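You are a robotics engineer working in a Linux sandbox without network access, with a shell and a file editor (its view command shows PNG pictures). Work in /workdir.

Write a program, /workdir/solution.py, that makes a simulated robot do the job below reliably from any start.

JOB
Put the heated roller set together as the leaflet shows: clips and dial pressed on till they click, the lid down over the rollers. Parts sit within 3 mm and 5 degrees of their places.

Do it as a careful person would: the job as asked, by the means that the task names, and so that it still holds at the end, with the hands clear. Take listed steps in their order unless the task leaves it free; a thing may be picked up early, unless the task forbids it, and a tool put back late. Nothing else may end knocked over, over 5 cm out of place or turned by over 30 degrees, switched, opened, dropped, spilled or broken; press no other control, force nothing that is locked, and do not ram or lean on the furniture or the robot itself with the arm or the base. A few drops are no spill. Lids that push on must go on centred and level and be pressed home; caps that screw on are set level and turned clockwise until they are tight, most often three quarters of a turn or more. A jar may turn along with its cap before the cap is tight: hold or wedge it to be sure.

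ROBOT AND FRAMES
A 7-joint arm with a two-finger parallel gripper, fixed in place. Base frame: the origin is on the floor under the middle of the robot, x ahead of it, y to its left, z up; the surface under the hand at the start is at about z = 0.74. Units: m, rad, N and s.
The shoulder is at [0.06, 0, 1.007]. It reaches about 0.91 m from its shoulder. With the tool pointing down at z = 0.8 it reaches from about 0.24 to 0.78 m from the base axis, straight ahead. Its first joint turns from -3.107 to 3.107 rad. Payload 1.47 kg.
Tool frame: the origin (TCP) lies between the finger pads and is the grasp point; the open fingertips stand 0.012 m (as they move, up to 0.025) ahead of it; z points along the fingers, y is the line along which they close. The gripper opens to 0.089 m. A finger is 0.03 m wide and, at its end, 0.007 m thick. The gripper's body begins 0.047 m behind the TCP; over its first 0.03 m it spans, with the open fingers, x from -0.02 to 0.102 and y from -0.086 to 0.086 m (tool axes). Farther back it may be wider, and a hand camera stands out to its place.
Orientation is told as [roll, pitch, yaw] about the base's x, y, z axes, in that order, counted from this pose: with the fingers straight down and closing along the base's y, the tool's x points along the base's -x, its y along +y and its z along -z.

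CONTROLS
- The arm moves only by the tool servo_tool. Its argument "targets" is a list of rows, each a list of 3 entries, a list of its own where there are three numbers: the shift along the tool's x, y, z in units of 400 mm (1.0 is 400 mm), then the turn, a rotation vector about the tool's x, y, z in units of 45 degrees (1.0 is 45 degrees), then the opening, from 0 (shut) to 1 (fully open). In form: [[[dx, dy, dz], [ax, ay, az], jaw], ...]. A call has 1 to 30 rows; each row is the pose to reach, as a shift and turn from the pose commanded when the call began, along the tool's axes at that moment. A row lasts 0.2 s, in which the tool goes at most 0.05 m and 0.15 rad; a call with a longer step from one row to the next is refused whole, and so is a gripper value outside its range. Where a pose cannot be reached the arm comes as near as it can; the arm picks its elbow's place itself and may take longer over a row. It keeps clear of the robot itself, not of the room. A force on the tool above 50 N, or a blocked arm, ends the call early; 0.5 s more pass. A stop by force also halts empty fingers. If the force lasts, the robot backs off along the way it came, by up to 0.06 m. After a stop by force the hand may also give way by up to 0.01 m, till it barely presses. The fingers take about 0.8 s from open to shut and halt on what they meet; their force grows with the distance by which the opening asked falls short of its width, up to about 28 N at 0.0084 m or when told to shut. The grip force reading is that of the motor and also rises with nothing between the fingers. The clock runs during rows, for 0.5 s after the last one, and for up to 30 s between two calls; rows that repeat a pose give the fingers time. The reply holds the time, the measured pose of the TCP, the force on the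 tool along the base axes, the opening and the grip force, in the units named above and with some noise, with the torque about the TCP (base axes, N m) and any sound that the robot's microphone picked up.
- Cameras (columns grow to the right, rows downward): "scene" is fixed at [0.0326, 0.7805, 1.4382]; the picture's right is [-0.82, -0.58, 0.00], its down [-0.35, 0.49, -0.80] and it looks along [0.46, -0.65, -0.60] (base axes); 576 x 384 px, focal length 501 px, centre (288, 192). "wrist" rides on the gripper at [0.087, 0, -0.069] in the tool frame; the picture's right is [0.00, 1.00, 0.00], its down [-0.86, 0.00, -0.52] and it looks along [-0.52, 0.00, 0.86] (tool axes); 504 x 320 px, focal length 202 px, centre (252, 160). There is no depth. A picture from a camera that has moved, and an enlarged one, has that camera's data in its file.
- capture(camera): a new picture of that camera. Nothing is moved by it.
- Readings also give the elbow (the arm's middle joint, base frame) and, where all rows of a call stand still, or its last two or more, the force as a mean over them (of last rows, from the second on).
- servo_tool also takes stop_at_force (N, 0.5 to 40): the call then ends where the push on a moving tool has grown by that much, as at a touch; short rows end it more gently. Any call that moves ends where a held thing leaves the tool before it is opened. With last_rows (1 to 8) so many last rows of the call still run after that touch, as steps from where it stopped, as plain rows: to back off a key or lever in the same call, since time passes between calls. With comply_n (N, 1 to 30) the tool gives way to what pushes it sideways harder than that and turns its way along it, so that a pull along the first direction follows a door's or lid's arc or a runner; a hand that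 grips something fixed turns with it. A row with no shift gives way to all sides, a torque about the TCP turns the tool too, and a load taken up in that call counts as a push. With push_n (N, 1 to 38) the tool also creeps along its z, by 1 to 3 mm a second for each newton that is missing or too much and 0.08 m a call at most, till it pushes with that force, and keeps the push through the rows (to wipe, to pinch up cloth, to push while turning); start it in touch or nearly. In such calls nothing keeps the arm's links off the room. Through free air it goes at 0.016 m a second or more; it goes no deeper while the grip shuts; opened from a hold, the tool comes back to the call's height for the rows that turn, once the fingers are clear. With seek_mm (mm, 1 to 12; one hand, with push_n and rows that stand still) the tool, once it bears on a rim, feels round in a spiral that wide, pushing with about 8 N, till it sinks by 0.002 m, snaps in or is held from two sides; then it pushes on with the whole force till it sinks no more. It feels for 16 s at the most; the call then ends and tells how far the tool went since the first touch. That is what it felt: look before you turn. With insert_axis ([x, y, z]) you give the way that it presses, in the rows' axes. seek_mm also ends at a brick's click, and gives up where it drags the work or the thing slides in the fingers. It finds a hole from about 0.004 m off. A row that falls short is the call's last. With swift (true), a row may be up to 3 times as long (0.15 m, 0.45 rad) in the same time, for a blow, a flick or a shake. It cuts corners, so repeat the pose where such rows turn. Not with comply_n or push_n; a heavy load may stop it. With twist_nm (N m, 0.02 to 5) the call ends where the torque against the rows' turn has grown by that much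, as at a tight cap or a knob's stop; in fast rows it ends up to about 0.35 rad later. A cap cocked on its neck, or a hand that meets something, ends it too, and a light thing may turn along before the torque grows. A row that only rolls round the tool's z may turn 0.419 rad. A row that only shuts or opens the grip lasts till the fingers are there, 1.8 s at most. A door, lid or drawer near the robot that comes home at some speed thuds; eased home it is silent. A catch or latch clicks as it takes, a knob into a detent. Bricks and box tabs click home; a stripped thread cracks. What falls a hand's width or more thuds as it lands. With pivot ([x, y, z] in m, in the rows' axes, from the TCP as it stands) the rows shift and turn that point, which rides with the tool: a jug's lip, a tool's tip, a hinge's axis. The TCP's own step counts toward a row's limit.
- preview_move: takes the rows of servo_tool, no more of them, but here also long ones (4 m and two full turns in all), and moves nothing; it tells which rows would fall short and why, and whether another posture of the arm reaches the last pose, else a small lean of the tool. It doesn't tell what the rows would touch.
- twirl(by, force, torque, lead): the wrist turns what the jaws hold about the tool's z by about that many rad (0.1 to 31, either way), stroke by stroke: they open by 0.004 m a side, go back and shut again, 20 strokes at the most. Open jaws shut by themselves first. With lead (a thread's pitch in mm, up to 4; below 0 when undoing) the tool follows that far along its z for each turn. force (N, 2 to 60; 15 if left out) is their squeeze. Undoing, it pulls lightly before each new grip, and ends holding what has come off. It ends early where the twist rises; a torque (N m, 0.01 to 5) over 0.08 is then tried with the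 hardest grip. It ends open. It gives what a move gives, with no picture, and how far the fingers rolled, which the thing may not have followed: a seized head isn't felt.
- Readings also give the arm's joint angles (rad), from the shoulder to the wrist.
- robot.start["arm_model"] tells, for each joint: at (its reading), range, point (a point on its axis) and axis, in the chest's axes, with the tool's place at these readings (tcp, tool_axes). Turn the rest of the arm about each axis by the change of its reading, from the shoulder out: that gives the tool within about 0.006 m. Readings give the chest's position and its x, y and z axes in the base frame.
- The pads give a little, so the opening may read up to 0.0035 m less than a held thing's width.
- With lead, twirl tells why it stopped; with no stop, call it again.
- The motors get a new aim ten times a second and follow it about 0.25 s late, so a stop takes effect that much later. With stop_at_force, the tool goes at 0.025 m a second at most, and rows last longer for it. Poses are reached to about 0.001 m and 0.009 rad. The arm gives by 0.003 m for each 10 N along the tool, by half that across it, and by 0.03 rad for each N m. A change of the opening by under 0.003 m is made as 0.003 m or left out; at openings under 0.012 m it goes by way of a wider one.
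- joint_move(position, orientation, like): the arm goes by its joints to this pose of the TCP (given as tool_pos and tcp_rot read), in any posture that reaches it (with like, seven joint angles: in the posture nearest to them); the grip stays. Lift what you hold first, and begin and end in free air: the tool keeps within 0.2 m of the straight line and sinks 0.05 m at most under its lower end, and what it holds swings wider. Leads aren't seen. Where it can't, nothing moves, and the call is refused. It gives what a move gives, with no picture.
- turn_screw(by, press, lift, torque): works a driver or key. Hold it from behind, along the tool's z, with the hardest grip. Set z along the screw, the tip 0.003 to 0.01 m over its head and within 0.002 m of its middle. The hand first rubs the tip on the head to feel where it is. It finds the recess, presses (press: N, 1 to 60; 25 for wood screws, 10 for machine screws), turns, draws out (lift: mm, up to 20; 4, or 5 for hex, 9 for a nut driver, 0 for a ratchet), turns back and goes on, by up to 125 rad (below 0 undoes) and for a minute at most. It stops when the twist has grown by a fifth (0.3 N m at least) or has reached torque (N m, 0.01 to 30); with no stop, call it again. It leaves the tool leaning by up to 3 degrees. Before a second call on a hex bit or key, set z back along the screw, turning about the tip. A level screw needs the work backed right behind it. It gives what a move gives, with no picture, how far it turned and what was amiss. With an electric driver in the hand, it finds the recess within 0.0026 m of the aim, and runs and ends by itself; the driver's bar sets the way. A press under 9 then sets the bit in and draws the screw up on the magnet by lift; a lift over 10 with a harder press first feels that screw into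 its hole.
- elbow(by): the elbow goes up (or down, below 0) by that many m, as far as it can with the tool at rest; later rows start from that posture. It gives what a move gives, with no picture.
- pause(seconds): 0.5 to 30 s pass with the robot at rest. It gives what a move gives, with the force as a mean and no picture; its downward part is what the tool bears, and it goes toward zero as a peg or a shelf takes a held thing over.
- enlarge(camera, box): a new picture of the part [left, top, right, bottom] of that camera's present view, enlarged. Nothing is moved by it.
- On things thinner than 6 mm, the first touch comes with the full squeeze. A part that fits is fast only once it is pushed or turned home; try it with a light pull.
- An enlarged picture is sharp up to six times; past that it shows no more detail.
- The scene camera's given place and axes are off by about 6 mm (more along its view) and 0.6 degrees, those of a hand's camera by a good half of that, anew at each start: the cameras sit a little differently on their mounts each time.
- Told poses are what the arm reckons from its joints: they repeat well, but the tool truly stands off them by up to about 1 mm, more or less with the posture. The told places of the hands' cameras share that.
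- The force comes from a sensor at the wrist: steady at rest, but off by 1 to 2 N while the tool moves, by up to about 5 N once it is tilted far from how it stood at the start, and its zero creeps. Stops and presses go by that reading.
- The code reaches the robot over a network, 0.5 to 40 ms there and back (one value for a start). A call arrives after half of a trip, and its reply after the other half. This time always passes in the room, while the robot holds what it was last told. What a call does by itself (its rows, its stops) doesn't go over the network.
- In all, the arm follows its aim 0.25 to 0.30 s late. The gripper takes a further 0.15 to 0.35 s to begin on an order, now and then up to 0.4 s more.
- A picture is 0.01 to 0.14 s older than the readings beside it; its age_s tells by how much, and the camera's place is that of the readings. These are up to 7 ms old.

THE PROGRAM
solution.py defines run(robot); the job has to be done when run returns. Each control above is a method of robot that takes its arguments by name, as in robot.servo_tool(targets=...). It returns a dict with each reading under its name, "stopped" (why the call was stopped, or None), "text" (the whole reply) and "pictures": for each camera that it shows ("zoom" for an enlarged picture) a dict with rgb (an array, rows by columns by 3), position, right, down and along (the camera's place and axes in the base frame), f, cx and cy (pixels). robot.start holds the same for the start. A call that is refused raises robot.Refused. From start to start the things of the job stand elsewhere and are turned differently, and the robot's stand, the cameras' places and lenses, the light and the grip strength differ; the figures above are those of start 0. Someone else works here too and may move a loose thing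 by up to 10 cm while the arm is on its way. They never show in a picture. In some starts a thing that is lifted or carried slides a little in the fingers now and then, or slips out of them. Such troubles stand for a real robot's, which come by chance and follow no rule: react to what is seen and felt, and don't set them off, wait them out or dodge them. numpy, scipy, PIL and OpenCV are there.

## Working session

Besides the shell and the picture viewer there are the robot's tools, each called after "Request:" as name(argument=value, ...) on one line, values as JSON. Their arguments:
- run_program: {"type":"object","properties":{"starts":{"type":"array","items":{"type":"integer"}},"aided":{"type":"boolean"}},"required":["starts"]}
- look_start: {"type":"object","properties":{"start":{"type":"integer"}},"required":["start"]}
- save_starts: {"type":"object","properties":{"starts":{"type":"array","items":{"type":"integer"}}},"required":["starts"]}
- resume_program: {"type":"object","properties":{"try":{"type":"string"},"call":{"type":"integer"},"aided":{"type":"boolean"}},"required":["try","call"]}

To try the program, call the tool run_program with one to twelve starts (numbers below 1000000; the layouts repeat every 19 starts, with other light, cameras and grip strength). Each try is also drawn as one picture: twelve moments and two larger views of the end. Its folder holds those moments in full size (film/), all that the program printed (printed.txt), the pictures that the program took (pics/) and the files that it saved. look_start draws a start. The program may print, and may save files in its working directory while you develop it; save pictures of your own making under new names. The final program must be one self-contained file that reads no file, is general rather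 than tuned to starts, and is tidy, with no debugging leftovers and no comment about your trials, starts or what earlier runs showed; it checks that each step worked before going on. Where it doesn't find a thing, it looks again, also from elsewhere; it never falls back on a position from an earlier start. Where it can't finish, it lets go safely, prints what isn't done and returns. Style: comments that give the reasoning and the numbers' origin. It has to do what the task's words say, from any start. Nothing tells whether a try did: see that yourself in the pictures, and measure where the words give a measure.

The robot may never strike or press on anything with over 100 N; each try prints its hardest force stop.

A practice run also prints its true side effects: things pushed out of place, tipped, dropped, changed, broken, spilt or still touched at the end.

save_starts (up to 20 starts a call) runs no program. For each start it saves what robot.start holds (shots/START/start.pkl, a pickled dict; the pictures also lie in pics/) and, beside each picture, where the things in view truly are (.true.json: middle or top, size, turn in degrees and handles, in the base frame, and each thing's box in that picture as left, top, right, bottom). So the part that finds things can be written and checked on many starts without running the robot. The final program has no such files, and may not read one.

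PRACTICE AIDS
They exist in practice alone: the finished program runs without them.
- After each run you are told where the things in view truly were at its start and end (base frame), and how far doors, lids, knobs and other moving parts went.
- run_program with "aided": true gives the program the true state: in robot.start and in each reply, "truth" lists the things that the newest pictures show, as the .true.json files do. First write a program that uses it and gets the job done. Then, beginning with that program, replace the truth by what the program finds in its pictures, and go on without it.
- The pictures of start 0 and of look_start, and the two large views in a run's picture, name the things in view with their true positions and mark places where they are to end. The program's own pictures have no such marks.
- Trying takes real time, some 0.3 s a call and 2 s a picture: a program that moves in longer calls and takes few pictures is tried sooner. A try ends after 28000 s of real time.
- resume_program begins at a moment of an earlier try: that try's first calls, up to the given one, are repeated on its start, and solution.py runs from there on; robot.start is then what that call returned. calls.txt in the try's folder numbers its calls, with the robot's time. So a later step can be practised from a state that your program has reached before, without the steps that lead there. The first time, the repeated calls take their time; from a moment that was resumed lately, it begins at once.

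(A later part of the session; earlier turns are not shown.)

View /workdir/pics/ends.png

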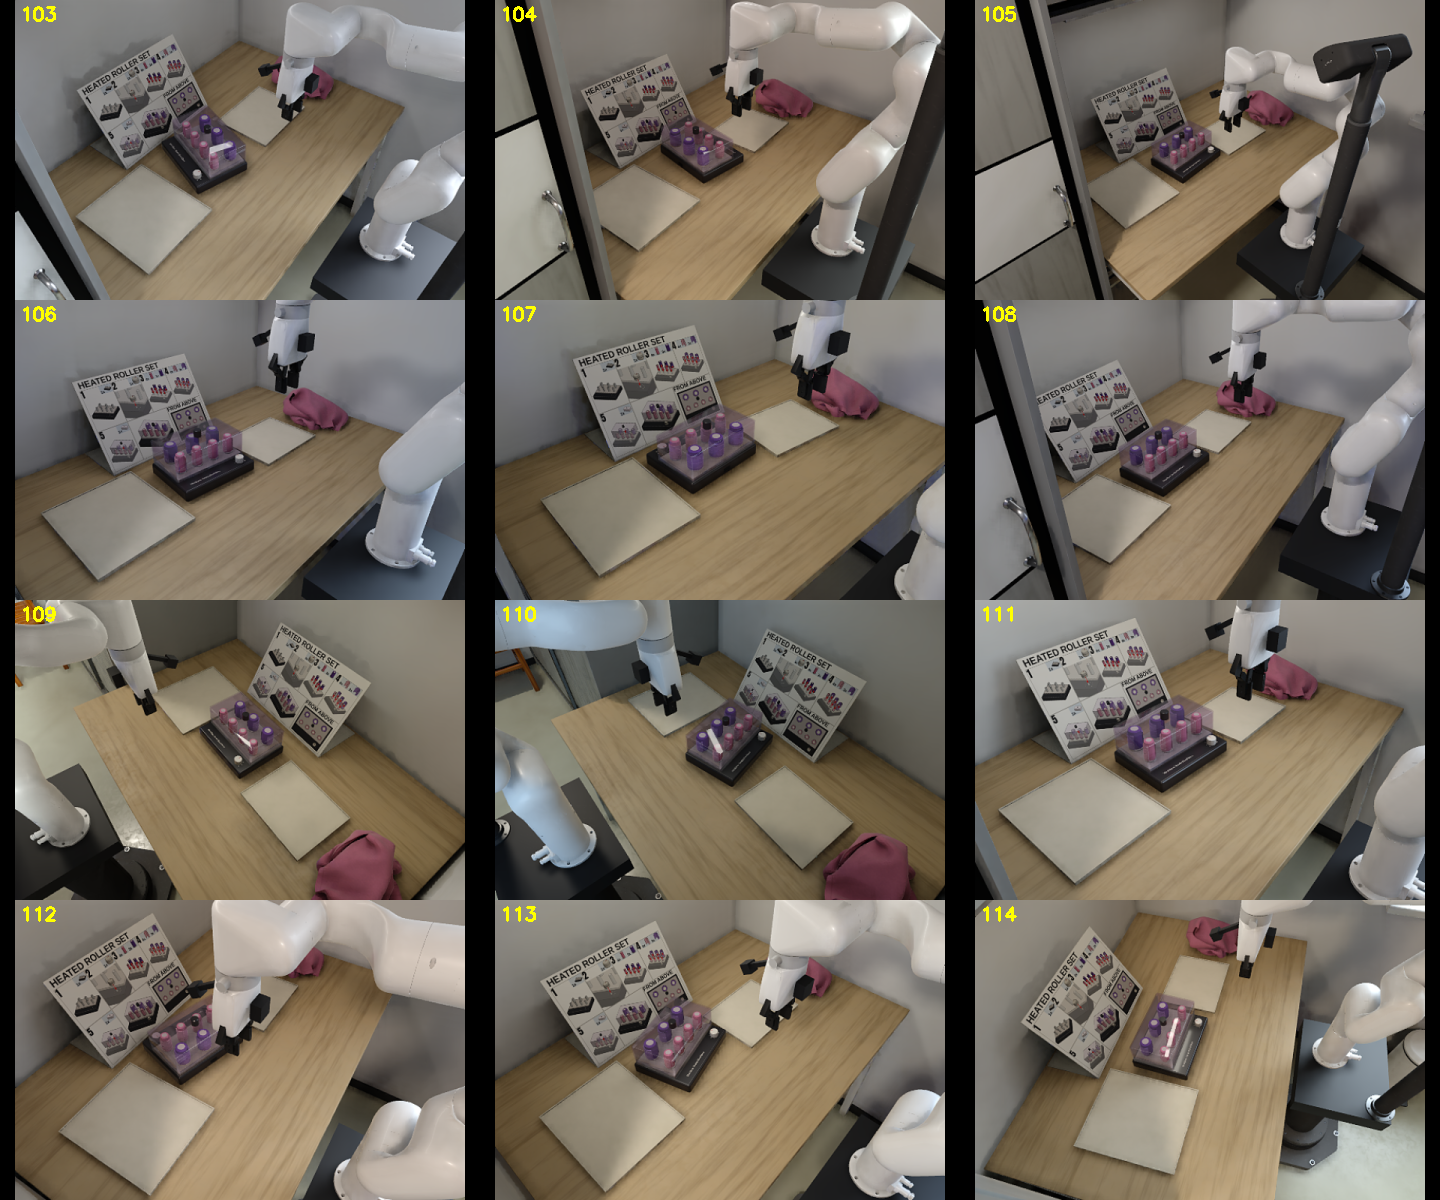

